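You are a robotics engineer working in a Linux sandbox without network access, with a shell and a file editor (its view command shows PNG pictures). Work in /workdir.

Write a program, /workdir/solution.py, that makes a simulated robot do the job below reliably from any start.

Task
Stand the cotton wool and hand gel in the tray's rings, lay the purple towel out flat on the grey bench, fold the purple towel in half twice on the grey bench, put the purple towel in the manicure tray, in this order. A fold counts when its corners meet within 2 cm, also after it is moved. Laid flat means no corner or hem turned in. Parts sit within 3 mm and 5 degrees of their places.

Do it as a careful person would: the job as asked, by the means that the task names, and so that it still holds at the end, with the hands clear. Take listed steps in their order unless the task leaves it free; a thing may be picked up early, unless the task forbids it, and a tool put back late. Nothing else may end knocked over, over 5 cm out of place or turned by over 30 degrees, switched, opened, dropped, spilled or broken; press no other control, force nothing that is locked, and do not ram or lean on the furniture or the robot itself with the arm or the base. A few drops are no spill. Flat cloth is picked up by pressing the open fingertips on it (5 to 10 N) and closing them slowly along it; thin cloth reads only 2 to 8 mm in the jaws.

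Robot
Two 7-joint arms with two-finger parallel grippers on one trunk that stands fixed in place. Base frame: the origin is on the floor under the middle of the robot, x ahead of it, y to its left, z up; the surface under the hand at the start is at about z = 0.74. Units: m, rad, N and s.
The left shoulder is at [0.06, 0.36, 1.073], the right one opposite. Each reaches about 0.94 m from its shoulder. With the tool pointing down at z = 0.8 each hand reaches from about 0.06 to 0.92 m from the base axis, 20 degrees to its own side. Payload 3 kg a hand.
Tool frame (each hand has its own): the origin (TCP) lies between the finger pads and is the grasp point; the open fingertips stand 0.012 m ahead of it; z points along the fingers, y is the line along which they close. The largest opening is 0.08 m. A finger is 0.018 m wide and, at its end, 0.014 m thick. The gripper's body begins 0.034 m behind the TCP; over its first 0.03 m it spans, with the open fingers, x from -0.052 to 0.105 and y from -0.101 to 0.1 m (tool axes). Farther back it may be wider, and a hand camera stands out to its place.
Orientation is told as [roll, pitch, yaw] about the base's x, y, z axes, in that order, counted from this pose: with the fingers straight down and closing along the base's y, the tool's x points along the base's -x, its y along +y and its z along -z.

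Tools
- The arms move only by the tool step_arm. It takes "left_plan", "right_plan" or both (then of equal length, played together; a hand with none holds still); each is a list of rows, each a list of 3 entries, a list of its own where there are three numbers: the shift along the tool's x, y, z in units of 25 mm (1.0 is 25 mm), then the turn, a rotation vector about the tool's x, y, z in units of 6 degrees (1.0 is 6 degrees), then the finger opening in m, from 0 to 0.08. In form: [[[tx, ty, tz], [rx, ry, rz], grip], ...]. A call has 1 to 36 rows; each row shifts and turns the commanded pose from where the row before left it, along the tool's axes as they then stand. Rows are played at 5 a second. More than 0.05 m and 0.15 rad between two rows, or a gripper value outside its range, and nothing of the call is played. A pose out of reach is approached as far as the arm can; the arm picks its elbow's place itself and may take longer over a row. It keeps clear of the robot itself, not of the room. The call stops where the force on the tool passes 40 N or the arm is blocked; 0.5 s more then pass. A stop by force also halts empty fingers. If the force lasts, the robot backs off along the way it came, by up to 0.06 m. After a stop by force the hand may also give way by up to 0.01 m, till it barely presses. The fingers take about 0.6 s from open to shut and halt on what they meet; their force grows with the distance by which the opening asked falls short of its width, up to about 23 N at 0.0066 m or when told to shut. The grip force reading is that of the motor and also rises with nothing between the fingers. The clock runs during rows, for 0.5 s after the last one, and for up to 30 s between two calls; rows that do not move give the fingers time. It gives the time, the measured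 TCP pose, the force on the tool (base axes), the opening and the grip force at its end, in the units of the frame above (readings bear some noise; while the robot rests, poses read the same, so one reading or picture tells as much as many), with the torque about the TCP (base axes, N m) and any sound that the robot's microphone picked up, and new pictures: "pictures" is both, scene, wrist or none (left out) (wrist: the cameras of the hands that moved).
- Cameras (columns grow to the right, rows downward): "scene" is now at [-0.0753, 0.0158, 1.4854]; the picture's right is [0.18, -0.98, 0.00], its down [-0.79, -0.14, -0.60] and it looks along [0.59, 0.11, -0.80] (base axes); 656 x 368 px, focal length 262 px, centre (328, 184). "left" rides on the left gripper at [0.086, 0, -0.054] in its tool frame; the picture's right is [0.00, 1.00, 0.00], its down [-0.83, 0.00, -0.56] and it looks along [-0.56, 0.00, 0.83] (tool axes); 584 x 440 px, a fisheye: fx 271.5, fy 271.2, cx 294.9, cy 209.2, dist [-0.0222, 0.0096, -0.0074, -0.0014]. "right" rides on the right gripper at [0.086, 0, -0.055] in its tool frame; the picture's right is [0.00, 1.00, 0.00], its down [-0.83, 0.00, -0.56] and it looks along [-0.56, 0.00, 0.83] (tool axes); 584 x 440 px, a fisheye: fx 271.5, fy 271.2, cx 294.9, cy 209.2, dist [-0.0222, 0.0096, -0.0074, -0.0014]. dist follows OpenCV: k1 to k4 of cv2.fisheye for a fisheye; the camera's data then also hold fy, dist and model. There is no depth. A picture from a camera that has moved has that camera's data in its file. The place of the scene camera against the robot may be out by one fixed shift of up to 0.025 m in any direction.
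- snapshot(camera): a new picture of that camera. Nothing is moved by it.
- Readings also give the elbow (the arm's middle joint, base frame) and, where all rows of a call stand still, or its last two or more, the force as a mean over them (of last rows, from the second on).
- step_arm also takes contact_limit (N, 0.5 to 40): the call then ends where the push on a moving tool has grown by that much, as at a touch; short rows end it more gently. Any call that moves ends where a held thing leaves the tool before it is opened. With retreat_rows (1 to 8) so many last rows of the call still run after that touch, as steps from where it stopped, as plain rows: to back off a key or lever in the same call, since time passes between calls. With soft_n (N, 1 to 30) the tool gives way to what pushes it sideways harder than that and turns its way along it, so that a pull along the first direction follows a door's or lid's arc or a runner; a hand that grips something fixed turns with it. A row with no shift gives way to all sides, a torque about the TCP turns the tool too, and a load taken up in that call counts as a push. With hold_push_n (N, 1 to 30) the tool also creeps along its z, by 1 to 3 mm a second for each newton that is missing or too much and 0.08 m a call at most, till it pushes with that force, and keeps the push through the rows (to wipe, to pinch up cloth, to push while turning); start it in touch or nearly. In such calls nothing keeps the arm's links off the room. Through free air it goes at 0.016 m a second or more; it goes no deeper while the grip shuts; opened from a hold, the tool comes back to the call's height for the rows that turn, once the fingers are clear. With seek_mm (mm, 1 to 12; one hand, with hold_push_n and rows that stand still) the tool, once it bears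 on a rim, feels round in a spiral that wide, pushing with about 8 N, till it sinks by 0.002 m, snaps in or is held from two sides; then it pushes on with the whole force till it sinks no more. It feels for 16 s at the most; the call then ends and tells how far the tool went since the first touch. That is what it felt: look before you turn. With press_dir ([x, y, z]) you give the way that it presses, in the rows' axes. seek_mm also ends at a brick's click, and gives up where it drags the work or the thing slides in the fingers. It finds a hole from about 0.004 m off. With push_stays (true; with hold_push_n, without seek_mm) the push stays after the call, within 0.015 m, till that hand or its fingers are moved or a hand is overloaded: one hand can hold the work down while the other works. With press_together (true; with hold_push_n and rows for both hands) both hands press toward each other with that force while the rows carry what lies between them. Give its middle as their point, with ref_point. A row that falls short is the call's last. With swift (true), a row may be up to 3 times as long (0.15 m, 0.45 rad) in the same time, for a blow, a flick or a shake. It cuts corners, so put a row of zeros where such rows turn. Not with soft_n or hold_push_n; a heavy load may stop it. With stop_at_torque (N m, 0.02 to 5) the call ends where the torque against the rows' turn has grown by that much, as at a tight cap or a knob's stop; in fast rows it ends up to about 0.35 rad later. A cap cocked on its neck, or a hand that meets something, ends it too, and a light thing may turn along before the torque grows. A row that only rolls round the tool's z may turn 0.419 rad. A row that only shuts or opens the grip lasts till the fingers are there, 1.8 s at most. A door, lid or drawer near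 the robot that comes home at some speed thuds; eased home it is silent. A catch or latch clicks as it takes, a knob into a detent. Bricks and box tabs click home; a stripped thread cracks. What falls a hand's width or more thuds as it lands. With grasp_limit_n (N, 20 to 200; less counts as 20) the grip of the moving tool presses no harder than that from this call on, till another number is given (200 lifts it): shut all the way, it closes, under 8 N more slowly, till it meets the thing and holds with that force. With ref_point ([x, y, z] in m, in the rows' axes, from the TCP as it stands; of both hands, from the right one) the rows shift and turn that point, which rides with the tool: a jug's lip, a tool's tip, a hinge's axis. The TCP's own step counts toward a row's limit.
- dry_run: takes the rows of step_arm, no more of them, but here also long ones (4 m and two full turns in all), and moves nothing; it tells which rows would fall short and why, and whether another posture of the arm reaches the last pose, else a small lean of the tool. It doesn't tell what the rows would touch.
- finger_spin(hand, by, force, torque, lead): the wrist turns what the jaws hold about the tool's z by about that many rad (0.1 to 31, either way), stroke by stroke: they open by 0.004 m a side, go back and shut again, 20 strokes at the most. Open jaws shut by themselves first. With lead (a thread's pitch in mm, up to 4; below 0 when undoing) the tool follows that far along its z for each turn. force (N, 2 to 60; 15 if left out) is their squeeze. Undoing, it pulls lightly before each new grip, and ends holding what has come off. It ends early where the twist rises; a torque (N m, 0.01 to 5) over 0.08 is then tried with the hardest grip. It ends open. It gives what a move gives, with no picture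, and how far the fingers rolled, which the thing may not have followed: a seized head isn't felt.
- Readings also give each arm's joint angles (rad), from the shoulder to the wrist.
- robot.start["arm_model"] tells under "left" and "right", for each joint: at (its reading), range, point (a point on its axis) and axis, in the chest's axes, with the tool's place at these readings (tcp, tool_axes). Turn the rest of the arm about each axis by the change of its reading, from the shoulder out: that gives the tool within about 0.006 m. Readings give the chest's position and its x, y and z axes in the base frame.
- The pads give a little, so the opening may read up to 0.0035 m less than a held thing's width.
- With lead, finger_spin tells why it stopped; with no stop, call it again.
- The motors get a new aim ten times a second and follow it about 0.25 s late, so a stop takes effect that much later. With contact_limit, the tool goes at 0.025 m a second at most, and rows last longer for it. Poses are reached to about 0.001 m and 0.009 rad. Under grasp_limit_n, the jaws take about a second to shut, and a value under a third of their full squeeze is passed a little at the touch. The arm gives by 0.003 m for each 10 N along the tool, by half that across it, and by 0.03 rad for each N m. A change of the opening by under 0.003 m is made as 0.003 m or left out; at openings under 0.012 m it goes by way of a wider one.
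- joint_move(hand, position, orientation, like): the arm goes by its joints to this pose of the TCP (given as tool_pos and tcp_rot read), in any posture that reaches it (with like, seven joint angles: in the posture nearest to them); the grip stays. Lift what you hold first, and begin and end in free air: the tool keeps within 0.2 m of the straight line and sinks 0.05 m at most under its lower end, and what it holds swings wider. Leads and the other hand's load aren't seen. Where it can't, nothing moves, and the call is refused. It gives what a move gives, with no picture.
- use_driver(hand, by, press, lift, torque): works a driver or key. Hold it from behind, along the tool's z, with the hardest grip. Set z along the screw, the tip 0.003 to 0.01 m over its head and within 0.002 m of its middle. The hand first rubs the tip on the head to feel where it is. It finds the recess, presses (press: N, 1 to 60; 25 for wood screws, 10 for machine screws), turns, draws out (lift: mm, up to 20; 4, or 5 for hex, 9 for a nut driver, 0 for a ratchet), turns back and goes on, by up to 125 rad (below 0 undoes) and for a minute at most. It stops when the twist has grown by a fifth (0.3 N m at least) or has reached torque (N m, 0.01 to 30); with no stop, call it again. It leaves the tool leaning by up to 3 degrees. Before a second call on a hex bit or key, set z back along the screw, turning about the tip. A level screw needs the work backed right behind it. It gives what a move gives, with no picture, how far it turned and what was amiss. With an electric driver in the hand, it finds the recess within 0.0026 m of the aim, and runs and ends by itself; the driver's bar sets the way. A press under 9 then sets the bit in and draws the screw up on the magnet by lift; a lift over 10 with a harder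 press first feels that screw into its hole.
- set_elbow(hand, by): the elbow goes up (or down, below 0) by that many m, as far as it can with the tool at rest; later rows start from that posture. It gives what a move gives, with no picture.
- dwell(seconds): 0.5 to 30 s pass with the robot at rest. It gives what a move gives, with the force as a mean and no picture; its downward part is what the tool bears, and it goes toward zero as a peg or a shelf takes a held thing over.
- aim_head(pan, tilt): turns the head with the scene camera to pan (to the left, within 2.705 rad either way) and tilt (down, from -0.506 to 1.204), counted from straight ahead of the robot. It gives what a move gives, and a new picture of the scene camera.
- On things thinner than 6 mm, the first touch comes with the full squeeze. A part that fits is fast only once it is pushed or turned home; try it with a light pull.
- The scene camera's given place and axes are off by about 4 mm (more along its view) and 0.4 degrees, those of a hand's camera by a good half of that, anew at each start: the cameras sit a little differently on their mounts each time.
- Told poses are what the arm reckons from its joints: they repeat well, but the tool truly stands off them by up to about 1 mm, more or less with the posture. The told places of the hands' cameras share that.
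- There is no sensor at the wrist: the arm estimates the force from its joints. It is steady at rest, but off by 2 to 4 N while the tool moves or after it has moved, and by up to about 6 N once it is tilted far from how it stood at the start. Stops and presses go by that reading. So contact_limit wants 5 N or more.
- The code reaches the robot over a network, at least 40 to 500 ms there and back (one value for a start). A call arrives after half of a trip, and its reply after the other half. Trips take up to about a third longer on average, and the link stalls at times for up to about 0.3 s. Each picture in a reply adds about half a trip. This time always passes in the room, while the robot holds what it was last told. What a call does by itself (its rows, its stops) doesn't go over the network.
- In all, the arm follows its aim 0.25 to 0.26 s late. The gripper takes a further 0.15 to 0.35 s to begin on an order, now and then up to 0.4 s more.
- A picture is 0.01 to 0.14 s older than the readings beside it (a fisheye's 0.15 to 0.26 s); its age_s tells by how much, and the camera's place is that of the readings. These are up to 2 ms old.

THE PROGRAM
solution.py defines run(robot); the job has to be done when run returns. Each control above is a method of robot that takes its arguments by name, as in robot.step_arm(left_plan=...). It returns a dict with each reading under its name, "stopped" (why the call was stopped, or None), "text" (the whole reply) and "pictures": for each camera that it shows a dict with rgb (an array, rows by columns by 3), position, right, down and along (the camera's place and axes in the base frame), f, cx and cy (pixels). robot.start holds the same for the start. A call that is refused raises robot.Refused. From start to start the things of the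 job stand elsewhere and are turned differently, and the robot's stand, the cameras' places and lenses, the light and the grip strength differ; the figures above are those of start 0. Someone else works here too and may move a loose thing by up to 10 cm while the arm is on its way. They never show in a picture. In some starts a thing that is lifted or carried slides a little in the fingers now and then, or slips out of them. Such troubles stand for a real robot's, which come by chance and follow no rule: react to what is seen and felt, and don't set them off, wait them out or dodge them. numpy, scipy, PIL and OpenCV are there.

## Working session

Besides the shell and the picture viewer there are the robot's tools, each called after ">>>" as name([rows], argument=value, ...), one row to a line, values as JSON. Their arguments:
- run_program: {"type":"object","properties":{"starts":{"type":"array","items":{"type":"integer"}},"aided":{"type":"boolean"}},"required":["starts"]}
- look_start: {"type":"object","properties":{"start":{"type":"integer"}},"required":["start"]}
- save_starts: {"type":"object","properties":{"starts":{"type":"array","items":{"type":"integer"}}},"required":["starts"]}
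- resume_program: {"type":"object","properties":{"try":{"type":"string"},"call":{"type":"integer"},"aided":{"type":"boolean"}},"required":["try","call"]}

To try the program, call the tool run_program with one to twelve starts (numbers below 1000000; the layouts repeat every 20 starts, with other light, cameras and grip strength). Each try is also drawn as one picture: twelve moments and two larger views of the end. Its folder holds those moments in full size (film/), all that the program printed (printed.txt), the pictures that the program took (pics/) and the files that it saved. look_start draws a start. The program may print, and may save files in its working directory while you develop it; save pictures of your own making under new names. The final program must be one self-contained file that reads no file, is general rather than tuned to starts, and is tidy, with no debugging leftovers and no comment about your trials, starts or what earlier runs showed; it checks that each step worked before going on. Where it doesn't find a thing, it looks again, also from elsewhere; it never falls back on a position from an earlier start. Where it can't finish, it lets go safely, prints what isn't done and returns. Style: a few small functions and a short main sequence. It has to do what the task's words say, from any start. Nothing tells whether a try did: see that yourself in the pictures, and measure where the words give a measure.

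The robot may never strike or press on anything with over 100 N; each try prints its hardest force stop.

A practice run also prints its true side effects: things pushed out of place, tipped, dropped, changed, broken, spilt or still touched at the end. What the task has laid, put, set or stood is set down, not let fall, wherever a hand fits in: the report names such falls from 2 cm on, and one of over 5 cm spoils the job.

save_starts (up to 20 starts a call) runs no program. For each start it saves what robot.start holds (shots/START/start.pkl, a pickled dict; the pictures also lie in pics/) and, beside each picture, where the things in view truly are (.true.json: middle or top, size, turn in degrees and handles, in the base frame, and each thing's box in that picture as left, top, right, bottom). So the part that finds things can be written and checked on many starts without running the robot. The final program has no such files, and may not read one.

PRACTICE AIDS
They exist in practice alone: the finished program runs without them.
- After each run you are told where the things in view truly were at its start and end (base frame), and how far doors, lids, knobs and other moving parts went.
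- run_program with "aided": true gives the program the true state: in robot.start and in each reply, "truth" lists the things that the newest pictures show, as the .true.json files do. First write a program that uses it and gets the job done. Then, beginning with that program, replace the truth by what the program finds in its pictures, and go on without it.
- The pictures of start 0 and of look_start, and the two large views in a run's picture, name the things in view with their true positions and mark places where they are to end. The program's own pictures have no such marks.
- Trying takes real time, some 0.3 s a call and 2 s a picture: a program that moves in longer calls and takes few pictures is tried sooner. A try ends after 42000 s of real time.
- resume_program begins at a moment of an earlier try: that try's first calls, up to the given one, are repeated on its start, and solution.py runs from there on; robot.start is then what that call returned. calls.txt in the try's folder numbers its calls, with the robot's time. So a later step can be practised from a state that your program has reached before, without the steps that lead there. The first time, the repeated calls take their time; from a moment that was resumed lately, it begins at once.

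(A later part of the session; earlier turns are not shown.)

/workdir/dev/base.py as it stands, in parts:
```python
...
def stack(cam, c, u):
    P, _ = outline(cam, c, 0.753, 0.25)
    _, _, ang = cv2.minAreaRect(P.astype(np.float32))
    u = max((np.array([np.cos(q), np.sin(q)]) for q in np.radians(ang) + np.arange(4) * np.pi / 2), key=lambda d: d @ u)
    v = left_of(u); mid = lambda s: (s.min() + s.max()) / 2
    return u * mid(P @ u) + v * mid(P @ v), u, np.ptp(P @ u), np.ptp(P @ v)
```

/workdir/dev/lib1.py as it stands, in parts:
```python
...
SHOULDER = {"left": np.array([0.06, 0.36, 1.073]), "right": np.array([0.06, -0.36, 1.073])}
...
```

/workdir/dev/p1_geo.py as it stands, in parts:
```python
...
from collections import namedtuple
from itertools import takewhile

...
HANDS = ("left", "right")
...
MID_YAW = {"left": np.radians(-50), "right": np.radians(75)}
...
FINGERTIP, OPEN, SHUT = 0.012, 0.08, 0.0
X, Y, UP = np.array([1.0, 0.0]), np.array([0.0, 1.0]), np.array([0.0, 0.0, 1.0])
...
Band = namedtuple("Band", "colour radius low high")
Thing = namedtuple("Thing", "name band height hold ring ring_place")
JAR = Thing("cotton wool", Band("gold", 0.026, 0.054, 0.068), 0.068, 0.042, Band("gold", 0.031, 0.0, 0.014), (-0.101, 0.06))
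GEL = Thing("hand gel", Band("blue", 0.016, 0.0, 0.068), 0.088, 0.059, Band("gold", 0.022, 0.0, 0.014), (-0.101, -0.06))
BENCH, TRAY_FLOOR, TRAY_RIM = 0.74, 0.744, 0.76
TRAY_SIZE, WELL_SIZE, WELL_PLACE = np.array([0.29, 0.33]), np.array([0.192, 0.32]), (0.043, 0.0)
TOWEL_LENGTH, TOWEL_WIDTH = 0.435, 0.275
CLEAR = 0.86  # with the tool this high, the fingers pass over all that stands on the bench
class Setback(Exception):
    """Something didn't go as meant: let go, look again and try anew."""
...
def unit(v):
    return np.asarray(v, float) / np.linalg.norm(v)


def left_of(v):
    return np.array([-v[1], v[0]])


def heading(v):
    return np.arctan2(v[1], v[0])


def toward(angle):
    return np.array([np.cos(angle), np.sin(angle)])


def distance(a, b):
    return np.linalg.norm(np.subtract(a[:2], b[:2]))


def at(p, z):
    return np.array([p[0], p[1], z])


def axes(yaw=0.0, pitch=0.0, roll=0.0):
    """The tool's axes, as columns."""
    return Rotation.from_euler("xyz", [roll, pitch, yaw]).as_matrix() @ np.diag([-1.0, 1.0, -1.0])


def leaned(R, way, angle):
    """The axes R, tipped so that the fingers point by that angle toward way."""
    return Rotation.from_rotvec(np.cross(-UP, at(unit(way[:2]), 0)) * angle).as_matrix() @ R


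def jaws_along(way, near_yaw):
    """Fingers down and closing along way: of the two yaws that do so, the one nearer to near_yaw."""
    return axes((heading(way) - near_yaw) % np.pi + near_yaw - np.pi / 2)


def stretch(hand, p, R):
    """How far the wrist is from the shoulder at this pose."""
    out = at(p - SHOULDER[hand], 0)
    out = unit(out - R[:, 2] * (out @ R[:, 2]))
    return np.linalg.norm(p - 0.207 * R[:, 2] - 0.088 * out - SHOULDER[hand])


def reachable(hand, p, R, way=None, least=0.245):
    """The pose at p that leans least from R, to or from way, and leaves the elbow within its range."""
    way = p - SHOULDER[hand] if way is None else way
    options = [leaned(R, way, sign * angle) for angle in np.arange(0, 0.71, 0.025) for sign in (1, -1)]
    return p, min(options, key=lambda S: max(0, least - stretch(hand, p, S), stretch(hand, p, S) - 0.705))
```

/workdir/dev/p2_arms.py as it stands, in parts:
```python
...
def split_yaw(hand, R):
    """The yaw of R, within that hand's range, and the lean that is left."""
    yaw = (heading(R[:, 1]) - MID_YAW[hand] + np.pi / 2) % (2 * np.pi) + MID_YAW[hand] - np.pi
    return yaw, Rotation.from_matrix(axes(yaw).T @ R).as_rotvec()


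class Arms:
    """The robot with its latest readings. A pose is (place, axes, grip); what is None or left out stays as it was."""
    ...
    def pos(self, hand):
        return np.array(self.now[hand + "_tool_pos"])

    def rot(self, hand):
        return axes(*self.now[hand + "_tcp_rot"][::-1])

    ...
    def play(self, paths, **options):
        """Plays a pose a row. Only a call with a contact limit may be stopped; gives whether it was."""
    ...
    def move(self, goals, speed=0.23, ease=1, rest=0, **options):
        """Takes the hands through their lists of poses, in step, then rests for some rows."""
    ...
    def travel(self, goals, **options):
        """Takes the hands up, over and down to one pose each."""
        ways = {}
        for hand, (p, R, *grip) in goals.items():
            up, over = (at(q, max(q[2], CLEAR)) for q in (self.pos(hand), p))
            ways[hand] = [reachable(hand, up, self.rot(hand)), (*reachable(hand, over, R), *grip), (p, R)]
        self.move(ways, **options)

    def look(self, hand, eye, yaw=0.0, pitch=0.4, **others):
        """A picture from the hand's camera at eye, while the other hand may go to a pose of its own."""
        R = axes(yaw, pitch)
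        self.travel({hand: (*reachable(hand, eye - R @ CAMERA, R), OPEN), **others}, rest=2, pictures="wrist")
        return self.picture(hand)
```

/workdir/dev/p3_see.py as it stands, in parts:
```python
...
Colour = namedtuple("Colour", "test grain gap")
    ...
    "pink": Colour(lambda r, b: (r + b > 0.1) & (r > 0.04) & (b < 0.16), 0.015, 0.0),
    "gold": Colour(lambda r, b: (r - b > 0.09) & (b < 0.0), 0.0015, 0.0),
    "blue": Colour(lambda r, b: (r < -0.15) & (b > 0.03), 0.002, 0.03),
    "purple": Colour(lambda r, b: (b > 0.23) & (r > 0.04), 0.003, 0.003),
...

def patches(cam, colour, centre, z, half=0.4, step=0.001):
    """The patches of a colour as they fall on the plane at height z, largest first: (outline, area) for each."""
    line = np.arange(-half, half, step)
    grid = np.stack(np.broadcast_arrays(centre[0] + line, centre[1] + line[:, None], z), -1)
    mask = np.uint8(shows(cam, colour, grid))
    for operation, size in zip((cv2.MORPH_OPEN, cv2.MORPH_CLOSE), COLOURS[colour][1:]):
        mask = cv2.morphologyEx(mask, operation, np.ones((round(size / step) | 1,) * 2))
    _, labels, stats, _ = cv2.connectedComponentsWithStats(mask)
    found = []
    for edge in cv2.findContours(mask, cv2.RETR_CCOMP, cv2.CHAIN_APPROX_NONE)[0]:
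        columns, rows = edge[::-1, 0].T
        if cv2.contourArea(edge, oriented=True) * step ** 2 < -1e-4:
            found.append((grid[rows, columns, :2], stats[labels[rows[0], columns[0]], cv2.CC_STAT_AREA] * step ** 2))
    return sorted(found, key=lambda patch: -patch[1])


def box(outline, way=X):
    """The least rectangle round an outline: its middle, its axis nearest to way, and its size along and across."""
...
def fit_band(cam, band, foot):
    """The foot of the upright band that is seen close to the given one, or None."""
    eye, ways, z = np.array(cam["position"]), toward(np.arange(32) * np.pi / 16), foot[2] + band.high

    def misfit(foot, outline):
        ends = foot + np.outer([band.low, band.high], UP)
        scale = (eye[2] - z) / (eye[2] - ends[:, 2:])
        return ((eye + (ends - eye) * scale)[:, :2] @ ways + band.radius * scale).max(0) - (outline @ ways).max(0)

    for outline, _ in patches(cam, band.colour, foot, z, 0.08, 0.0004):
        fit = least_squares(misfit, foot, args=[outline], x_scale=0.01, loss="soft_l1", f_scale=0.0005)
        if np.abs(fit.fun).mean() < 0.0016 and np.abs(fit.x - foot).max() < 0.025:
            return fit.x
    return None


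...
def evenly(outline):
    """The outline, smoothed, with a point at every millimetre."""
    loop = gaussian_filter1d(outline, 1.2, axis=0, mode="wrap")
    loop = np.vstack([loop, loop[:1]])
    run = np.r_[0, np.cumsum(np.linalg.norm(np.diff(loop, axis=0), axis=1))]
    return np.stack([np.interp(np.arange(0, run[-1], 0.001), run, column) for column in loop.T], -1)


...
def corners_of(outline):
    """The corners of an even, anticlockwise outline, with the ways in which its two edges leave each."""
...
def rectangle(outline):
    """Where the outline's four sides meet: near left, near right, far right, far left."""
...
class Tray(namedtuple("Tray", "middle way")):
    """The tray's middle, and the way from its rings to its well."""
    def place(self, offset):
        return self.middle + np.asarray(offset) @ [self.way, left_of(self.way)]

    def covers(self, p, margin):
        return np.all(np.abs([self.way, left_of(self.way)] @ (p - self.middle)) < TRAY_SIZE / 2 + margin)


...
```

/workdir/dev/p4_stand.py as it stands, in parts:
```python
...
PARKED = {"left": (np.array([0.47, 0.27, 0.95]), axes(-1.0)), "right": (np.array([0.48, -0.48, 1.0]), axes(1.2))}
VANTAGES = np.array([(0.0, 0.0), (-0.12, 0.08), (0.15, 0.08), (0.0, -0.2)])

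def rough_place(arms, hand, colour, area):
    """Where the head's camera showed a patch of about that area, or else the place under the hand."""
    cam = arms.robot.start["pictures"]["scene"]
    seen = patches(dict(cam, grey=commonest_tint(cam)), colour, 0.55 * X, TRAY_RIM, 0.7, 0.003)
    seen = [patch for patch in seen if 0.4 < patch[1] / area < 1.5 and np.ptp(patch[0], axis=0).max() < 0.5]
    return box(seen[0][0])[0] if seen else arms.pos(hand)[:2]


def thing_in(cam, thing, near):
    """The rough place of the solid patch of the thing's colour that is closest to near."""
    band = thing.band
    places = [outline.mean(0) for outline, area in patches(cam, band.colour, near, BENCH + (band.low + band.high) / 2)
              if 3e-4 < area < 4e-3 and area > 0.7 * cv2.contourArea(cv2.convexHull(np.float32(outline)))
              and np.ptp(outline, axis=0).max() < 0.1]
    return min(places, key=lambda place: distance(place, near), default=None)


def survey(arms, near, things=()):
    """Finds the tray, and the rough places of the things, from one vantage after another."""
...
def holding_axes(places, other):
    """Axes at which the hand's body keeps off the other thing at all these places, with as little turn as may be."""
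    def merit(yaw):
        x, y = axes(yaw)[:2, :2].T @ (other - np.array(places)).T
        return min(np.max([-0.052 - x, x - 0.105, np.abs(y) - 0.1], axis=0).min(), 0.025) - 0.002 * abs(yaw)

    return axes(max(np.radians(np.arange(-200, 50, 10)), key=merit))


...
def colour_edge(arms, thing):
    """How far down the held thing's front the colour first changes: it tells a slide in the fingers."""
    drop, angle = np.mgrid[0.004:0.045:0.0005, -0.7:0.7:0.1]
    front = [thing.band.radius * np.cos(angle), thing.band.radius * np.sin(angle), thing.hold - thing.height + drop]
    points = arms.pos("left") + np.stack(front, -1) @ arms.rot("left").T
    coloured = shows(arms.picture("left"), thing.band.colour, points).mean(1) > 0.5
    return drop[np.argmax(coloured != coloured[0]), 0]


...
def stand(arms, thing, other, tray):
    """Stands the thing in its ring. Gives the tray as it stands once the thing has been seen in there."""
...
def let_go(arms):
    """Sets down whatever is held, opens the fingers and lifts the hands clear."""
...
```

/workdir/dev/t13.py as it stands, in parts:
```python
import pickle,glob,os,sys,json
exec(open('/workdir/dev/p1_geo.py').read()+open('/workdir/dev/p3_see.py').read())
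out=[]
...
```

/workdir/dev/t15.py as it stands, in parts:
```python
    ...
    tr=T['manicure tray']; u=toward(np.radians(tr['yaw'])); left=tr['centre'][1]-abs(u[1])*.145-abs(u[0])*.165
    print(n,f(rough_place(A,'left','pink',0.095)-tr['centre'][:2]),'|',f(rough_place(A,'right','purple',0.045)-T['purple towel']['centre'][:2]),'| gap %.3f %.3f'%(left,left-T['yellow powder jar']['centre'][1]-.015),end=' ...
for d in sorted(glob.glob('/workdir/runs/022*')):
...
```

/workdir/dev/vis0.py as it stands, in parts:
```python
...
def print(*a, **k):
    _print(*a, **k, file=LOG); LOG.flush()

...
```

```bash
cd /workdir && python3 - <<'E'
s=open('dev/p3_see.py').read()
s=s.replace('''    "gold": Colour(lambda r, b: (r - b > 0.09) & (b < 0.0), 0.0015, 0.0),
''','''    "gold": Colour(lambda r, b: (r - b > 0.09) & (b < 0.0), 0.01, 0.0),
    "thin gold": Colour(lambda r, b: (r - b > 0.09) & (b < 0.0), 0.0015, 0.0),
''')
s=s.replace('''        mask = cv2.morphologyEx(mask, operation, np.ones((round(size / step) | 1,) * 2))
    _, labels, stats, _ = cv2.connectedComponentsWithStats(mask)
    found = []
    for edge in cv2.findContours(mask, cv2.RETR_CCOMP, cv2.CHAIN_APPROX_NONE)[0]:
        columns, rows = edge[::-1, 0].T
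        if cv2.contourArea(edge, oriented=True) * step ** 2 < -1e-4:
            found.append((grid[rows, columns, :2], stats[labels[rows[0], columns[0]], cv2.CC_STAT_AREA] * step ** 2))
    return sorted(found, key=lambda patch: -patch[1])
''','''        disc = cv2.getStructuringElement(cv2.MORPH_ELLIPSE, (round(size / step) | 1,) * 2)
        mask = cv2.morphologyEx(mask, operation, disc)
    edges = cv2.findContours(mask, cv2.RETR_CCOMP, cv2.CHAIN_APPROX_NONE)[0]
    outlines = [centre[:2] + line[edge[::-1, 0]] for edge in edges]
    return sorted((outline for outline in outlines if area(outline) > 1e-4), key=area, reverse=True)
''')
s=s.replace('"""The patches of a colour as they fall on the plane at height z, largest first: (outline, area) for each."""','"""The anticlockwise outlines of a colour\'s patches as they fall on the plane at height z, largest first."""')
s=s.replace('def patches(','''def area(outline):
    return cv2.contourArea(np.float32(outline), oriented=True)


def patches(''')
s=s.replace("for outline, _ in patches","for outline in patches")
open('dev/p3_see.py','w').write(s)
s=open('dev/p1_geo.py').read()
s=s.replace('Band("gold", 0.031','Band("thin gold", 0.031').replace('Band("gold", 0.022','Band("thin gold", 0.022')
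open('dev/p1_geo.py','w').write(s)
s=open('dev/p4_stand.py').read()
s=s.replace('''def rough_place(arms, hand, colour, area):
    """Where the head's camera showed a patch of about that area, or else the place under the hand."""''','''def rough_place(arms, hand, colour):
    """Where the head's camera showed a large patch of that colour, or else the place under the hand."""''')
s=s.replace('''    seen = [patch for patch in seen if 0.4 < patch[1] / area < 1.5 and np.ptp(patch[0], axis=0).max() < 0.5]
    return box(seen[0][0])[0] if seen''','''    seen = [outline for outline in seen if area(outline) > 0.015 and np.ptp(outline, axis=0).max() < 0.5]
    return box(seen[0])[0] if seen''')
s=s.replace('''    """The rough place of the solid patch of the thing's colour that is closest to near."""
    band = thing.band
    places = [outline.mean(0) for outline, area in patches(cam, band.colour, near, BENCH + (band.low + band.high) / 2)
              if 3e-4 < area < 4e-3 and area > 0.7 * cv2.contourArea(cv2.convexHull(np.float32(outline)))
              and np.ptp(outline, axis=0).max() < 0.1]
''','''    """The rough place of the small patch of the thing's colour that is closest to near."""
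    seen = patches(cam, thing.band.colour, near, BENCH + (thing.band.low + thing.band.high) / 2)
    places = [outline.mean(0) for outline in seen if area(outline) > 4e-4 and np.ptp(outline, axis=0).max() < 0.1]
''')
open('dev/p4_stand.py','w').write(s)
E
sed -i "s/'pink',0.095/'pink'/; s/'purple',0.045/'purple'/" dev/t15.py && python3 dev/t15.py | tail -13
cat > dev/p5_towel.py <<'E'


# ---------------------------------------------------------------- the towel

PINCH_HEIGHT = BENCH + FINGERTIP + 0.0025
ARC = np.radians([20, 50, 90, 125, 150, 168])


def towel_in(cam, near, z):
    seen = patches(cam, "purple", near, z)
    if not seen or area(seen[0]) < 0.008:
        raise Setback("the towel is not to be seen")
    return evenly(seen[0])


def look_at_towel(arms, near, z=BENCH + 0.005):
    """The towel's outline, from over its middle."""
    for offset in VANTAGES:
        cam = arms.look("right", at(near + offset, BENCH + 0.31), np.pi / 2, left=PARKED["left"])
        with suppress(Setback):
            outline = towel_in(cam, near, z)
            near = box(outline)[0]
            if distance(near, cam["position"]) < 0.08:
                return outline
    raise Setback("the towel is not to be seen")


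def look_at_stack(arms, near, way):
    """The folded towel's crease end, the way from there to its corners, and its size."""
    cam = arms.look("left", at(near - 0.15 * way, BENCH + 0.225), heading(way), 0.0, right=PARKED["right"])
    middle, way, size = box(towel_in(cam, near, BENCH + 0.013), way)
    return middle - way * size[0] / 2, way, size


def free_lane(arms, tray, near):
    """The y at which to lay the towel out: between the tray and what stands to the towel's right."""
    cam = arms.look("right", at(near, BENCH + 0.38), left=PARKED["left"])
    left = tray.middle[1] - np.abs(tray.way[::-1]) @ TRAY_SIZE / 2
    others = [outline[:, 1].max() for outline in patches(cam, "vivid", near, BENCH, 0.45)
              if outline[:, 1].max() < near[1] - 0.1 and 0.3 < outline[:, 0].mean() < 0.85]
    return (left + max([left - 0.5, *others])) / 2 + 0.03


def pinch(arms, grips, z=PINCH_HEIGHT, span=0.04, depth=0.03, sweep=True):
    """Pinches up a pleat with each hand, given the cloth's edge, the way in from it and the tool's axes.

    With sweep, the inner finger stays at depth while the outer one comes in over the edge. Gives the thinnest hold.
    """
    def pose(hand, opening, rise=0.0):
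        edge, inward, R = grips[hand]
        return at(edge + inward * (depth - (opening if sweep else span) / 2), z + rise), R, opening * (opening > 0.0141)

    arms.move({hand: [(*reachable(hand, *pose(hand, span, 0.06)[:2]), span), pose(hand, span, 0.02)] for hand in grips})
    arms.move({hand: [pose(hand, span)] for hand in grips}, speed=0.05)
    openings = np.linspace(span, 0.005 if sweep else 0.014, 6)
    rows = [(opening, 0) for opening in openings[1:]] + [(openings[-1], 0)] * 2
    arms.play({hand: [pose(hand, *row) for row in rows] for hand in grips})
    arms.play({hand: [pose(hand, openings[-1], rise) for rise in (0.0015, 0.003, 0.003)] for hand in grips})
    return min(map(arms.opening, grips))


def expect_cloth(arms, hands, least=0.0012):
    if min(map(arms.opening, hands)) < least:
        raise Setback("the towel is not in the fingers")


def hem_corners(outline):
    """The two corners, left one first, that look most like the ends of a short hem."""
    def doubt(pair):
        run = (pair[1].index - pair[0].index) % len(outline) * 0.001
        return abs(run - TOWEL_WIDTH) / 0.015 + sum(
            max(0, np.degrees(c.angle) - 88) / 4 + max(0, c.blunt - 0.003) / 0.001 + c.tip[0] / 0.2 for c in pair)

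    pairs = [pair for pair in permutations(corners_of(outline), 2) if abs(pair[0].tip[1] - pair[1].tip[1]) > 0.15]
    if not pairs:
        raise Setback("no hem of the towel is to be seen")
    first, second = min(pairs, key=doubt)
    ends = [(first.tip, first.fore, first.back), (second.tip, second.back, second.fore)]
    return sorted(ends, key=lambda end: -end[0][1])


def lay_flat(arms, outline, lane):
    """Lifts the towel by two corners till it hangs free, and lays it down taut, away from the robot."""
    grips = {}
    for hand, (tip, hem, side) in zip(HANDS, hem_corners(outline)):
        inward = left_of(hem) * np.sign(left_of(hem) @ side)
        grips[hand] = tip + 0.016 * hem, inward, jaws_along(inward, MID_YAW[hand])
    arms.travel({hand: reachable(hand, at(tip, CLEAR), R) for hand, (tip, _, R) in grips.items()})
    pinch(arms, grips)
    expect_cloth(arms, HANDS)

    def together(way, **options):
        arms.move({hand: [reachable(hand, np.array([x, lane + y, z]), jaws_along(X, MID_YAW[hand]), X, 0.26)
                          for x, z in way] for hand, y in zip(HANDS, (0.121, -0.121))}, **options)

    together([(0.44, 0.88), (0.38, 1.05), (0.27, 1.195)], speed=0.17, ease=5, rest=5)
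    together([(0.285, 1.175), (0.345, 1.135), (0.43, 1.08), (0.52, 1.0), (0.61, 0.88), (0.675, 0.79), (0.70, 0.77),
              (0.725, 0.765)], speed=0.15, ease=3)
    arms.move({hand: [(None, None, 0.035)] for hand in HANDS})
    together([(0.76, 0.766), (0.775, 0.79), (0.72, 0.88)], speed=0.1)


def arc(start, end, z, squash):
    """Points on a flattened half circle from start over to end, so that the cloth stays slack."""
    middle, half = (start + end) / 2, (end - start) / 2
    return [at(middle - half * k * np.cos(a), z + np.linalg.norm(half) * k * np.sin(a)) for a, k in zip(ARC, squash)]


def fold_lengthwise(arms, outline):
    """Takes the two right corners over to the left ones, the left hand near and the right hand far."""
    near_left, near_right, far_right, far_left = rectangle(outline)
    along = unit(far_left + far_right - near_left - near_right)
    over, depth = left_of(along), 0.04
    grips = {"left": (near_right + 0.018 * along, over, jaws_along(over, 0)),
             "right": (far_right - 0.018 * along, over, jaws_along(over, np.pi))}
    ends = {"left": near_left + 0.026 * along - 0.046 * over, "right": far_left - 0.014 * along - 0.036 * over}
    arms.move({"left": [([0.38, near_right[1] + 0.3, 0.9], axes(-0.5)), (at(grips["left"][0] + 0.05 * over, CLEAR), grips["left"][2])],
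               "right": [(at(grips["right"][0], 0.9), axes(2.4)), (at(grips["right"][0] + 0.02 * over, CLEAR), grips["right"][2])]})
    pinch(arms, grips, span=depth + 0.01, depth=depth)
    expect_cloth(arms, HANDS)

    def pose(hand, p, grip=None):
        return *reachable(hand, p, grips[hand][2], along, 0.24), grip

    arms.move({hand: [pose(hand, p) for p in arc(grips[hand][0] + depth * over, end, 0.76, (0.97, 0.92, 0.9, 0.94, 0.98, 1))]
               + [pose(hand, at(end, 0.767))] for hand, end in ends.items()}, speed=0.12, ease=2)
    arms.play({hand: [pose(hand, at(end + over * (opening - 0.004) / 2, 0.767), opening)
                      for opening in (0.016, 0.028, 0.04, 0.05, 0.05, 0.05)] for hand, end in ends.items()})
    brush = [(0.023, 0.773, 0.05), (0.068, 0.773, 0.03), (0.072, 0.8, 0.03), (0.02, 0.88, 0.03)]
    arms.move({hand: [pose(hand, at(end + s * over, z), grip) for s, z, grip in brush] for hand, end in ends.items()}, speed=0.08)


def fold_across(arms, outline):
    """Takes the strip's near end over to its far end, with the right hand."""
    _, near, far, _ = rectangle(outline)
    along, depth, lean = unit(far - near), 0.036, 0.12
    start, end = near + 0.092 * left_of(along) + depth * along, far + 0.092 * left_of(along) - (depth + 0.008) * along
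    R = axes(heading(along) + np.pi / 2)
    S = leaned(R, along, lean)

    def closing(opening):
        inner_tip = at(start, BENCH + 0.0005 + (depth + 0.014) * np.sin(lean))
        p = inner_tip - at(along * np.cos(lean), np.sin(lean)) * opening / 2 - FINGERTIP * S[:, 2]
        return p, S, opening * (opening > 0.0125)

    span = depth + 0.008
    arms.travel({"right": (closing(span)[0] + 0.025 * UP, S, span)})
    arms.move({"right": [closing(span)]}, speed=0.05)
    arms.play({"right": [closing(opening) for opening in [*np.linspace(span, 0.008, 8)[1:], 0.008, 0.008]]})
    expect_cloth(arms, ["right"], 0.004)
    way = zip([*arc(start, end, 0.765, (0.95, 0.87, 0.88, 0.94, 0.98, 1)), at(end, 0.778)], (lean, 0.086, 0.04, 0, 0, 0, 0))
    arms.move({"right": [reachable("right", p, leaned(R, along, tilt), X, 0.24) for p, tilt in way]}, speed=0.14, ease=2)
    arms.move({"right": [(at(end + 0.012 * along, 0.778), R, 0.04)]}, speed=0.02, rest=1)
    brush = [(0.07, 0.778), (0.082, 0.803), (0.02, 0.9)]
    arms.move({"right": [reachable("right", at(end + s * along, z), R, X) for s, z in brush]}, speed=0.08)


def slide_stack(arms, crease, way, goal, outward):
    """Presses on the folded towel and slides it, turning it first, till its crease end lies at goal."""
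    def pose(crease, way, z=0.767):
        return reachable("left", at(crease + 0.05 * way, z), axes(heading(way)), way, 0.26)

    arms.travel({"left": (*pose(crease, way, 0.81), OPEN)})
    arms.move({"left": [pose(crease, way)]}, speed=0.06)
    if way @ outward < 0.8:
        arms.move({"left": [pose(crease, outward)]}, speed=0.1, ease=3)
        way = outward
    out = outward * max(0.0, (goal - crease) @ outward)
    arms.move({"left": [pose(crease + 0.8 * out, unit(way + outward)), pose(0.7 * (crease + out) + 0.3 * goal, outward),
                        pose(goal, outward)]}, speed=0.1, ease=2)
    arms.move({"left": [pose(goal, outward, 0.82)]}, speed=0.1)


def draw_in(arms, crease, way, tray, outward):
    """Pinches all layers near the crease end and draws the folded towel over the rim, into the well."""
    well, span = tray.place(WELL_PLACE), 0.06
    yaw = split_yaw("left", axes(heading(-tray.way)))[0]
    R = jaws_along(way, yaw)
    arms.travel({"left": reachable("left", at(crease + 0.048 * way, CLEAR), R)})
    pinch(arms, {"left": (crease + (0.018 + span / 2) * way, way, R)}, 0.762, span, span / 2, sweep=False)
    expect_cloth(arms, ["left"], 0.0145)

    def pose(s, z, grip=None):
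        return *reachable("left", at(well + s * outward, z), axes(yaw), outward), grip

    start = (arms.pos("left")[:2] - well) @ outward
    way_in = [(start - 0.01, 0.795), (start - 0.035, 0.825), (0.1, 0.825), (0, 0.81), (-0.05, 0.79), (-0.07, 0.783), (-0.06, 0.776)]
    arms.move({"left": [pose(*mark) for mark in way_in]}, speed=0.07, ease=2)
    arms.play({"left": [pose(-0.052 - opening / 2, 0.776, opening) for opening in [*np.linspace(0.016, span, 7)[1:], span, span]]})
    arms.move({"left": [pose(-0.085, 0.81), pose(-0.05, 0.9)]}, speed=0.08)


def stow(arms, near, tray):
    """Slides the folded towel to the end of the tray's well and draws it in."""
    way = X
    for _ in range(6):
        tray = survey(arms, tray.middle)[0]
        outward = left_of(tray.way) * np.sign(left_of(tray.way) @ (X - Y))
        well = tray.place(WELL_PLACE)
        goal = well + (TRAY_SIZE[1] / 2 + 0.025) * outward
        crease, way, size = look_at_stack(arms, near, way)
        if tray.covers(crease + way * size[0] / 2, 0):
            return crease, way, size
        if distance(crease, goal) > 0.02 or way @ outward < 0.99:
            slide_stack(arms, crease, way, goal, outward)
            crease, way, size = look_at_stack(arms, goal + 0.11 * outward, outward)
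        near = crease + way * size[0] / 2
        if distance(crease, goal) < 0.02 and way @ outward > 0.99:
            try:
                draw_in(arms, crease, way, tray, outward)
                near = well
            except Setback:
                let_go(arms)
    raise Setback("the towel could not be drawn into the tray")


def lies_as(outline, length, width, slack):
    """Whether the outline is a rectangle of that size, with its length pointing away from the robot."""
    _, along, size = box(outline)
    if along @ X < 0.95 or np.abs(size - [length, width]).max() > slack:
        return False
    return all(np.linalg.norm(outline - corner, axis=1).min() < slack for corner in rectangle(outline))
E
cat > dev/p6_main.py <<'E'


# ---------------------------------------------------------------- the job

def fold_towel(arms, tray):
    """Does the step that the towel's shape calls for, till it lies folded twice. Gives its middle."""
    near = rough_place(arms, "right", "purple")
    lane, stage = free_lane(arms, tray, near), 0
    shapes = [(TOWEL_LENGTH, TOWEL_WIDTH, 0.016), (TOWEL_LENGTH, TOWEL_WIDTH / 2, 0.03), (TOWEL_LENGTH / 2, TOWEL_WIDTH / 2, 0.04)]
    for _ in range(10):
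        outline = look_at_towel(arms, near, BENCH + 0.004 + 0.003 * max(0, stage - 1))
        while stage and not lies_as(outline, *shapes[stage - 1]):
            stage -= 1
        near = box(outline)[0]
        try:
            if stage == 0:
                lay_flat(arms, outline, lane)
                near = np.array([0.54, lane])
            elif stage == 1:
                fold_lengthwise(arms, outline)
                near = near + TOWEL_WIDTH / 4 * Y
            elif stage == 2:
                fold_across(arms, outline)
                near = near + TOWEL_LENGTH / 4 * X
            else:
                return near
            stage += 1
        except Setback:
            let_go(arms)
    raise Setback("the towel did not come to lie as it should")


def run(robot):
    arms = Arms(robot)
    left = ["stand the cotton wool in its ring", "stand the hand gel in its ring", "lay out and fold the towel",
            "put the towel in the tray"]
    try:
        tray = stand(arms, JAR, GEL, Tray(rough_place(arms, "left", "pink"), X))
        left.pop(0)
        tray = stand(arms, GEL, JAR, tray)
        left.pop(0)
        near = fold_towel(arms, tray)
        left.pop(0)
        stow(arms, near, tray)
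    except (Setback, robot.Refused) as why:
        print(f"Not done: {'; '.join(left)} ({why})")
        with suppress(Setback, robot.Refused):
            let_go(arms)
E
sed -i 's/^from itertools import takewhile/from contextlib import suppress\nfrom itertools import permutations, takewhile/' dev/p1_geo.py
cat > dev/wrap.py <<'E'


# ======== practice only: logging wrapper ========
import pickle as _pk, sys as _sys, time as _time, traceback as _tb
_LOG = open("log.txt", "w"); _SHOTS = []; _S = {}
def _mm(v): return " ".join("%d" % round(x * 1000) for x in np.ravel(v))
def _log(*a): print(*a, file=_LOG); _LOG.flush()
def _true(name, key="centre"):
    for t in _S["now"].get("truth", []):
        if t["name"] == name and key in t: return t
def _chain():
    f, names = _sys._getframe(2), []
    while f:
        if f.f_code.co_name in _WATCH + ["look_at_towel", "free_lane", "survey", "measure"]: names.append(f.f_code.co_name)
        f = f.f_back
    return names[0] if names else "?"
class _Robot:
    def __init__(s, r): s.r, s.start, s.Refused, s.n = r, r.start, r.Refused, 0; _S["now"] = r.start
    def __getattr__(s, name):
        def call(**kw):
            s.n += 1; now = _S["now"] = getattr(s.r, name)(**kw); _S["n"] = s.n; who = _chain()
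            if now.get("stopped"): _log("  STOP", s.n, who, now["stopped"].split(";")[0].split("): ")[-1][:60])
            if "out of reach" in now["text"]: _log("  REACH", s.n, who, [l[:160] for l in now["text"].split("\n") if "out of reach" in l], now["left_joint angles"], now["right_joint angles"])
            if kw.get("pictures"):
                _SHOTS.append(("%d %s" % (s.n, who), now["pictures"], now.get("truth"), {k: v for k, v in now.items() if k.startswith(("left", "right"))}))
                _pk.dump(_SHOTS[-1], _S.setdefault("f", open("shots.pk", "wb")) if "f" not in _S else _S["f"]); _S["f"].flush()
            return now
        return call
def _towel():
    t = _true("purple towel")
    if not t: return "?"
    K = np.array(t["own_corners"]); D = np.linalg.norm(K[:, None, :2] - K[None, :, :2], axis=2)
    return "open %.2f top %d z %s d01 %d d23 %d d03 %d d12 %d MAX %d" % (t["lies_open"], t["top_z"] * 1000 - 740, _mm(K[:, 2] - 0.74), *(1000 * D[[0, 2, 0, 1], [1, 3, 3, 2]]), D.max() * 1000) + " | " + _mm(K[0, :2]) + " rel " + ", ".join(_mm(k[:2] - K[0, :2]) for k in K[1:])
def _things():
    return " ".join("%s(%s t%s)" % (n[:3], _mm(t["centre"]), t["tilt"]) for n in ("cotton wool jar", "hand gel bottle", "manicure tray") for t in [_true(n)] if t)
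def _note(name, args, out):
    A = args[0]
    if name in ("lay_flat", "fold_lengthwise", "fold_across", "slide_stack", "draw_in"): return _towel()
    if name == "pinch": return "o " + _mm([A.opening(h) * 10 for h in args[1]])
    if name == "expect_cloth": return None if len(args[1]) > 1 or args[1][0] == "left" else "o " + _mm([A.opening(h) * 10 for h in args[1]])
    if name == "look_at_stack": return "%s deg %.0f size %s" % (_mm(out[0]), np.degrees(heading(out[1])), _mm(out[2]))
    if name == "free_lane": return _mm(out) + " mounts " + " / ".join(_mm(m * 10) for m in A.mount.values())
    if name == "lies_as":
        t, k = _true("purple towel"), rectangle(args[0]); _, along, size = box(args[0])
        err = ", ".join(_mm(c - min(np.array(t["own_corners"])[:, :2], key=lambda q: distance(q, c))) for c in k) if t else ""
        return "%s size %s deg %.0f blunt %s err %s" % (out, _mm(size), np.degrees(heading(along)), _mm([np.linalg.norm(args[0] - c, axis=1).min() for c in k]), err)
    if name == "take": return "o %.1f yaw %.0f" % (A.opening("left") * 1000, np.degrees(split_yaw("left", A.rot("left"))[0]))
    if name == "carry": return "n %d slid %s" % (len(args[2]), _mm(out - args[1].hold))
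    if name == "seat": return "at " + _mm(A.pos("left") - args[1] - args[2] * UP)
    if name in ("stand", "let_go"): return _things()
    return ""
_WATCH = ["stand", "take", "carry", "seat", "let_go", "free_lane", "lay_flat", "fold_lengthwise", "fold_across", "slide_stack", "draw_in", "pinch", "expect_cloth", "look_at_stack", "lies_as"]
def _watch(name, f):
    def g(*args, **kw):
        try: out = f(*args, **kw)
        except Setback as e:
            _log(" ", _S.get("n"), name, "SETBACK", str(e)[:70]); raise
        note = _note(name, args, out)
        if note is not None: _log(_S.get("n"), "%ds" % _S["now"]["t"], name, note)
        return out
    return g
for _n in _WATCH: globals()[_n] = _watch(_n, globals()[_n])
_run = run
def run(robot):
    try: _run(_Robot(robot))
    except Exception: _log(_tb.format_exc())
    _log("END", "%ds" % _S["now"]["t"], _things(), _towel())
E
cat > dev/mk.sh <<'E'
cd /workdir; cat dev/p1_geo.py dev/p2_arms.py dev/p3_see.py dev/p4_stand.py dev/p5_towel.py dev/p6_main.py > dev/clean.py
if [ "$1" = clean ]; then cp dev/clean.py solution.py; else cat dev/clean.py dev/wrap.py $1 > solution.py; fi; python3 -m py_compile solution.py && wc -l solution.py
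E
sh dev/mk.sh; python3 -m pyflakes dev/clean.py 2>&1 | head
```

```text
14  -21   -1 |  -55   10 | gap 0.211 0.486   15   -1    1 |  -40   -2 | gap 0.118 0.493
16   -2    7 |  -12    6 | gap 0.123 0.498   17  -15    2 |  -26   -5 | gap 0.055 0.480
18  -11    1 |  -47    5 | gap 0.108 0.483   19  -22   -3 |  -38  -10 | gap 0.078 0.453
160   -2   -5 0.1 ['  -2   -2', '  -1   -3'] 0.21s jar -0.5 -0.6 1.7|hov 1.3 0.0 -2.4|big -0.8 -1.1 -2.9|sma -0.4 -1.2 -4.2|gel -0.6 -1.1 -2.7|hov 1.8 -0.3 -7.8|  15   15
161   -3   -1 0.6 ['  -3   -0', '  -4   -4'] 0.18s jar -1.3 -0.5 0.4|hov -0.0 0.7 -2.9|big -1.8 -1.1 -2.7|sma -1.9 -2.1 -3.9|gel -1.9 -2.1 -2.6|hov -0.6 -0.8 -6.7|  16   15
162   -1   -1 -0.4 ['  -0    1', '  -0   -2'] 0.17s jar -0.4 1.1 1.5|hov 1.1 0.9 -1.5|big 1.2 1.0 -2.9|sma 0.8 0.8 -3.4|gel -0.8 -0.0 -1.4|hov 1.6 -0.4 -6.1|  16    4
163    0    1 0.4 ['  -0    1', '   1   -1'] 0.20s jar 0.5 -0.2 -0.1|hov 1.6 0.7 -2.4|big 0.3 -0.8 -3.2|sma 0.0 -1.7 -4.7|gel 0.2 -0.7 -0.8|hov 3.4 1.3 -8.6|  19   19
164   -2    1 0.1 ['  -2    1', '  -2   -1'] 0.16s jar -1.1 -0.1 0.8|hov 1.0 0.6 -2.7|big -0.9 -0.9 -3.5|sma -0.9 -1.3 -5.4|gel -1.0 -0.8 -2.0|hov 0.9 0.3 -5.7|  16   16
165   -1    1 0.3 ['   0    1', '   0   -2'] 0.17s jar 0.1 -0.1 0.9|hov 0.5 -0.2 -2.6|big -1.9 0.5 -4.4|sma -2.7 -0.3 -4.9|gel -0.9 -1.2 -4.1|hov 1.5 -0.7 -8.2|  16   16
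166   -2    3 0.1 ['  -1    2', '  -2   -0'] 0.18s jar -0.6 0.8 1.1|hov 1.8 1.2 -2.6|big -1.0 -0.6 -3.0|sma -0.8 -1.6 -4.1|gel -0.9 -0.1 -2.6|hov 1.5 0.4 -5.6|  17    4
168   -2    0 0.2 ['  -3    0', '  -2   -2'] 0.17s jar -0.6 0.0 1.9|hov 0.7 0.9 -2.5|big 0.0 -1.5 -3.2|sma 0.1 -2.3 -4.7|gel -0.4 -1.4 -2.4|hov 1.2 0.6 -5.6|  16   16
169   -2    1 -0.2 ['   0    2', '  -1   -0'] 0.17s jar 0.4 2.0 1.0|hov 0.7 -0.1 -0.6|big -0.2 0.3 -1.9|sma -0.0 0.0 -3.3|gel -1.3 0.6 0.5|hov 1.9 0.6 -7.3|  15   15
177   -3    1 0.0 ['  -2    1', '  -2   -1'] 0.17s jar -0.9 0.7 -0.0|hov 2.0 0.1 -4.2|big -1.5 2.0 -4.7|sma -1.2 1.2 -4.0|gel -1.4 -0.5 -2.3|hov 1.0 -0.1 -7.9|  15   15
825 solution.py
python3.13: No module named pyflakes
```

```bash
cd /workdir
cat > dev/fake2.py <<'E'
# offline stand-in with faked perception: catches crashes, long rows and poses out of the reach band
import sys,pickle,json,glob,os,inspect
os.chdir('/tmp'); exec(open('/workdir/dev/clean.py').read())
G=globals(); real={k:G[k] for k in G if callable(G[k])}; W={}; seen={}
def who(): return [f.function for f in inspect.stack()[2:9] if f.function not in('play','move','travel','step_arm','look','together','<dictcomp>','g')][0]
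class Fake:
    class Refused(Exception): pass
    def __init__(s,n):
        s.start=pickle.load(open(f'/workdir/shots/{n}/start.pkl','rb')); s.now=dict(s.start); s.lay=n; s.rows=0
    def step_arm(s,left_plan=None,right_plan=None,**kw):
        s.now=dict(s.now)
        if left_plan and right_plan: assert len(left_plan)==len(right_plan)
        s.rows+=len(left_plan or right_plan)+3
        for h,plan in (('left',left_plan),('right',right_plan)):
            if plan is None: continue
            assert 1<=len(plan)<=36
            p=np.array(s.now[h+'_tool_pos']); R=axes(*s.now[h+'_tcp_rot'][::-1]); lo,hi,ylo,yhi=9,0,999,-999
            for t,r,g in plan:
                assert np.linalg.norm(t)*0.025<=0.05 and np.linalg.norm(r)*np.radians(6)<=0.15 and 0<=g<=0.08,(who(),t,r,g)
                p=p+R@np.array(t)*0.025; R=R@Rotation.from_rotvec(np.array(r)*np.radians(6)).as_matrix()
                d=stretch(h,p,R); lo,hi=min(lo,d),max(hi,d); y=np.degrees(split_yaw(h,R)[0]-heading(p-SHOULDER[h])); ylo,yhi=min(y,ylo),max(y,yhi)
            mid=np.degrees(MID_YAW[h])
            if lo<0.235 or hi>0.71 or ylo<mid-162 or yhi>mid+162: seen.setdefault((who(),h),[]).append('%d:d%.3f-%.3f y%.0f..%.0f'%(s.lay,lo,hi,ylo,yhi))
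            s.now[h+'_tool_pos']=p.tolist(); s.now[h+'_tcp_rot']=Rotation.from_matrix(R@np.diag([-1.,1,-1])).as_euler('xyz').tolist(); s.now[h+'_opening']=max(g,W['held'])
        s.now['stopped']=None; s.now['text']=''
        return s.now
Arms.picture=lambda s,h:dict(position=s.pos(h)+s.rot(h)@CAMERA)
def poly(c,u,l,w):
    k=[c+u*a*l/2+left_of(u)*b*w/2 for a,b in((-1,1),(-1,-1),(1,-1),(1,1))]
    return evenly(np.vstack([np.linspace(k[i],k[(i+1)%4],300) for i in range(4)]))
def after(name,fn,before=None):
    def g(*a,**k):
        if before: before(*a)
        o=real[name](*a,**k); fn(*a); return o
    G[name]=g
tray_in=lambda cam:W['tray']; thing_in=lambda cam,th,near:W[th]; fit_band=lambda cam,b,f:f; colour_edge=lambda a,t:0.01
towel_in=lambda cam,near,z:poly(*W['towel']); patches=lambda *a:[]
rough_place=lambda a,h,c:W['tray'].middle if h=='left' else W['towel'][0]
after('take',lambda *a:0,lambda A,th,*a:W.update(held=2*th.band.radius,th=th))
after('seat',lambda A,r,h:W.update({W['th']:r[:2],'held':0.016}))
after('lay_flat',lambda A,o,l:W.update(towel=(np.array([.54,l]),X,.435,.275)))
after('fold_lengthwise',lambda A,o:W.update(towel=(W['towel'][0]+.069*Y,X,.435,.137)))
after('fold_across',lambda A,o:W.update(towel=(W['towel'][0]+.109*X,X,.217,.137)))
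after('slide_stack',lambda A,c,w,g,o:W.update(towel=(g+.108*o,o,.217,.137)))
after('draw_in',lambda A,c,w,t,o:W.update(towel=(t.place(WELL_PLACE),o,.217,.137)))
if os.path.exists('/workdir/dev/fake_extra.py'): exec(open('/workdir/dev/fake_extra.py').read())
T_=[]
for n in range(20):
    T={t['name']:t for t in json.load(open(glob.glob(f'/workdir/shots/{n}/pics/*scene.true.json')[0]))['things'] if 'centre' in t}
    tr=T['manicure tray']; K=np.array(T['purple towel']['own_corners'])[:,:2]; u=left_of(unit(K[3]-K[2]))
    W.update({'tray':Tray(np.array(tr['centre'][:2]),toward(np.radians(tr['yaw']))),JAR:np.array(T['cotton wool jar']['centre'][:2]),GEL:np.array(T['hand gel bottle']['centre'][:2]),'held':0,'towel':((K[2]+K[3])/2+.1*u,u,.2,.27)})
    r=Fake(n); run(r); T_.append(r.rows//5)
print('seconds',T_)
for k,v in seen.items(): print(k,len(v),v[:5])
E
python3 dev/fake2.py
```

```text
seconds [182, 165, 181, 162, 162, 175, 160, 165, 165, 164, 162, 164, 163, 158, 165, 165, 163, 187, 165, 162]
('draw_in', 'left') 24 ['6:d0.416-0.689 y109..120', '6:d0.403-0.419 y120..121', '6:d0.396-0.422 y119..121', '8:d0.339-0.607 y109..123', '8:d0.327-0.341 y123..125']
('survey', 'left') 4 ['6:d0.425-0.621 y12..112', '8:d0.345-0.557 y4..115', '13:d0.324-0.510 y16..119', '19:d0.329-0.541 y4..115']
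('carry', 'left') 1 ['11:d0.231-0.234 y-0..3']
('seat', 'left') 1 ['11:d0.231-0.236 y3..3']
('fold_across', 'right') 2 ['14:d0.706-0.717 y56..56', '14:d0.696-0.710 y57..59']
```

```bash
cd /workdir && python3 - <<'E'
s=open('dev/p4_stand.py').read()
s=s.replace('''    return axes(max(np.radians(np.arange(-200, 50, 10)), key=merit))
''','''    closest = min(places, key=lambda p: distance(p, SHOULDER["left"]))
    return reachable("left", at(closest, 0.825), axes(max(np.radians(np.arange(-200, 50, 10)), key=merit)))[1]
''')
s=s.replace('''np.stack(front, -1) @ arms.rot("left").T''','''np.stack(front, -1) @ axes(split_yaw("left", arms.rot("left"))[0]).T''')
open('dev/p4_stand.py','w').write(s)
s=open('dev/p5_towel.py').read()
s=s.replace('''    yaw = split_yaw("left", axes(heading(-tray.way)))[0]
''','''    yaw = -np.pi / 2 - tray.way[0]
''').replace("at(well + s * outward, z), axes(yaw), outward)","at(well + s * outward, z), jaws_along(outward, yaw), outward)")
open('dev/p5_towel.py','w').write(s)
E
sh dev/mk.sh; python3 dev/fake2.py
```

```text
826 solution.py
seconds [182, 165, 181, 163, 162, 175, 160, 166, 165, 164, 162, 164, 162, 158, 165, 165, 163, 187, 165, 162]
('fold_across', 'right') 2 ['14:d0.706-0.717 y56..56', '14:d0.696-0.710 y57..59']
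```

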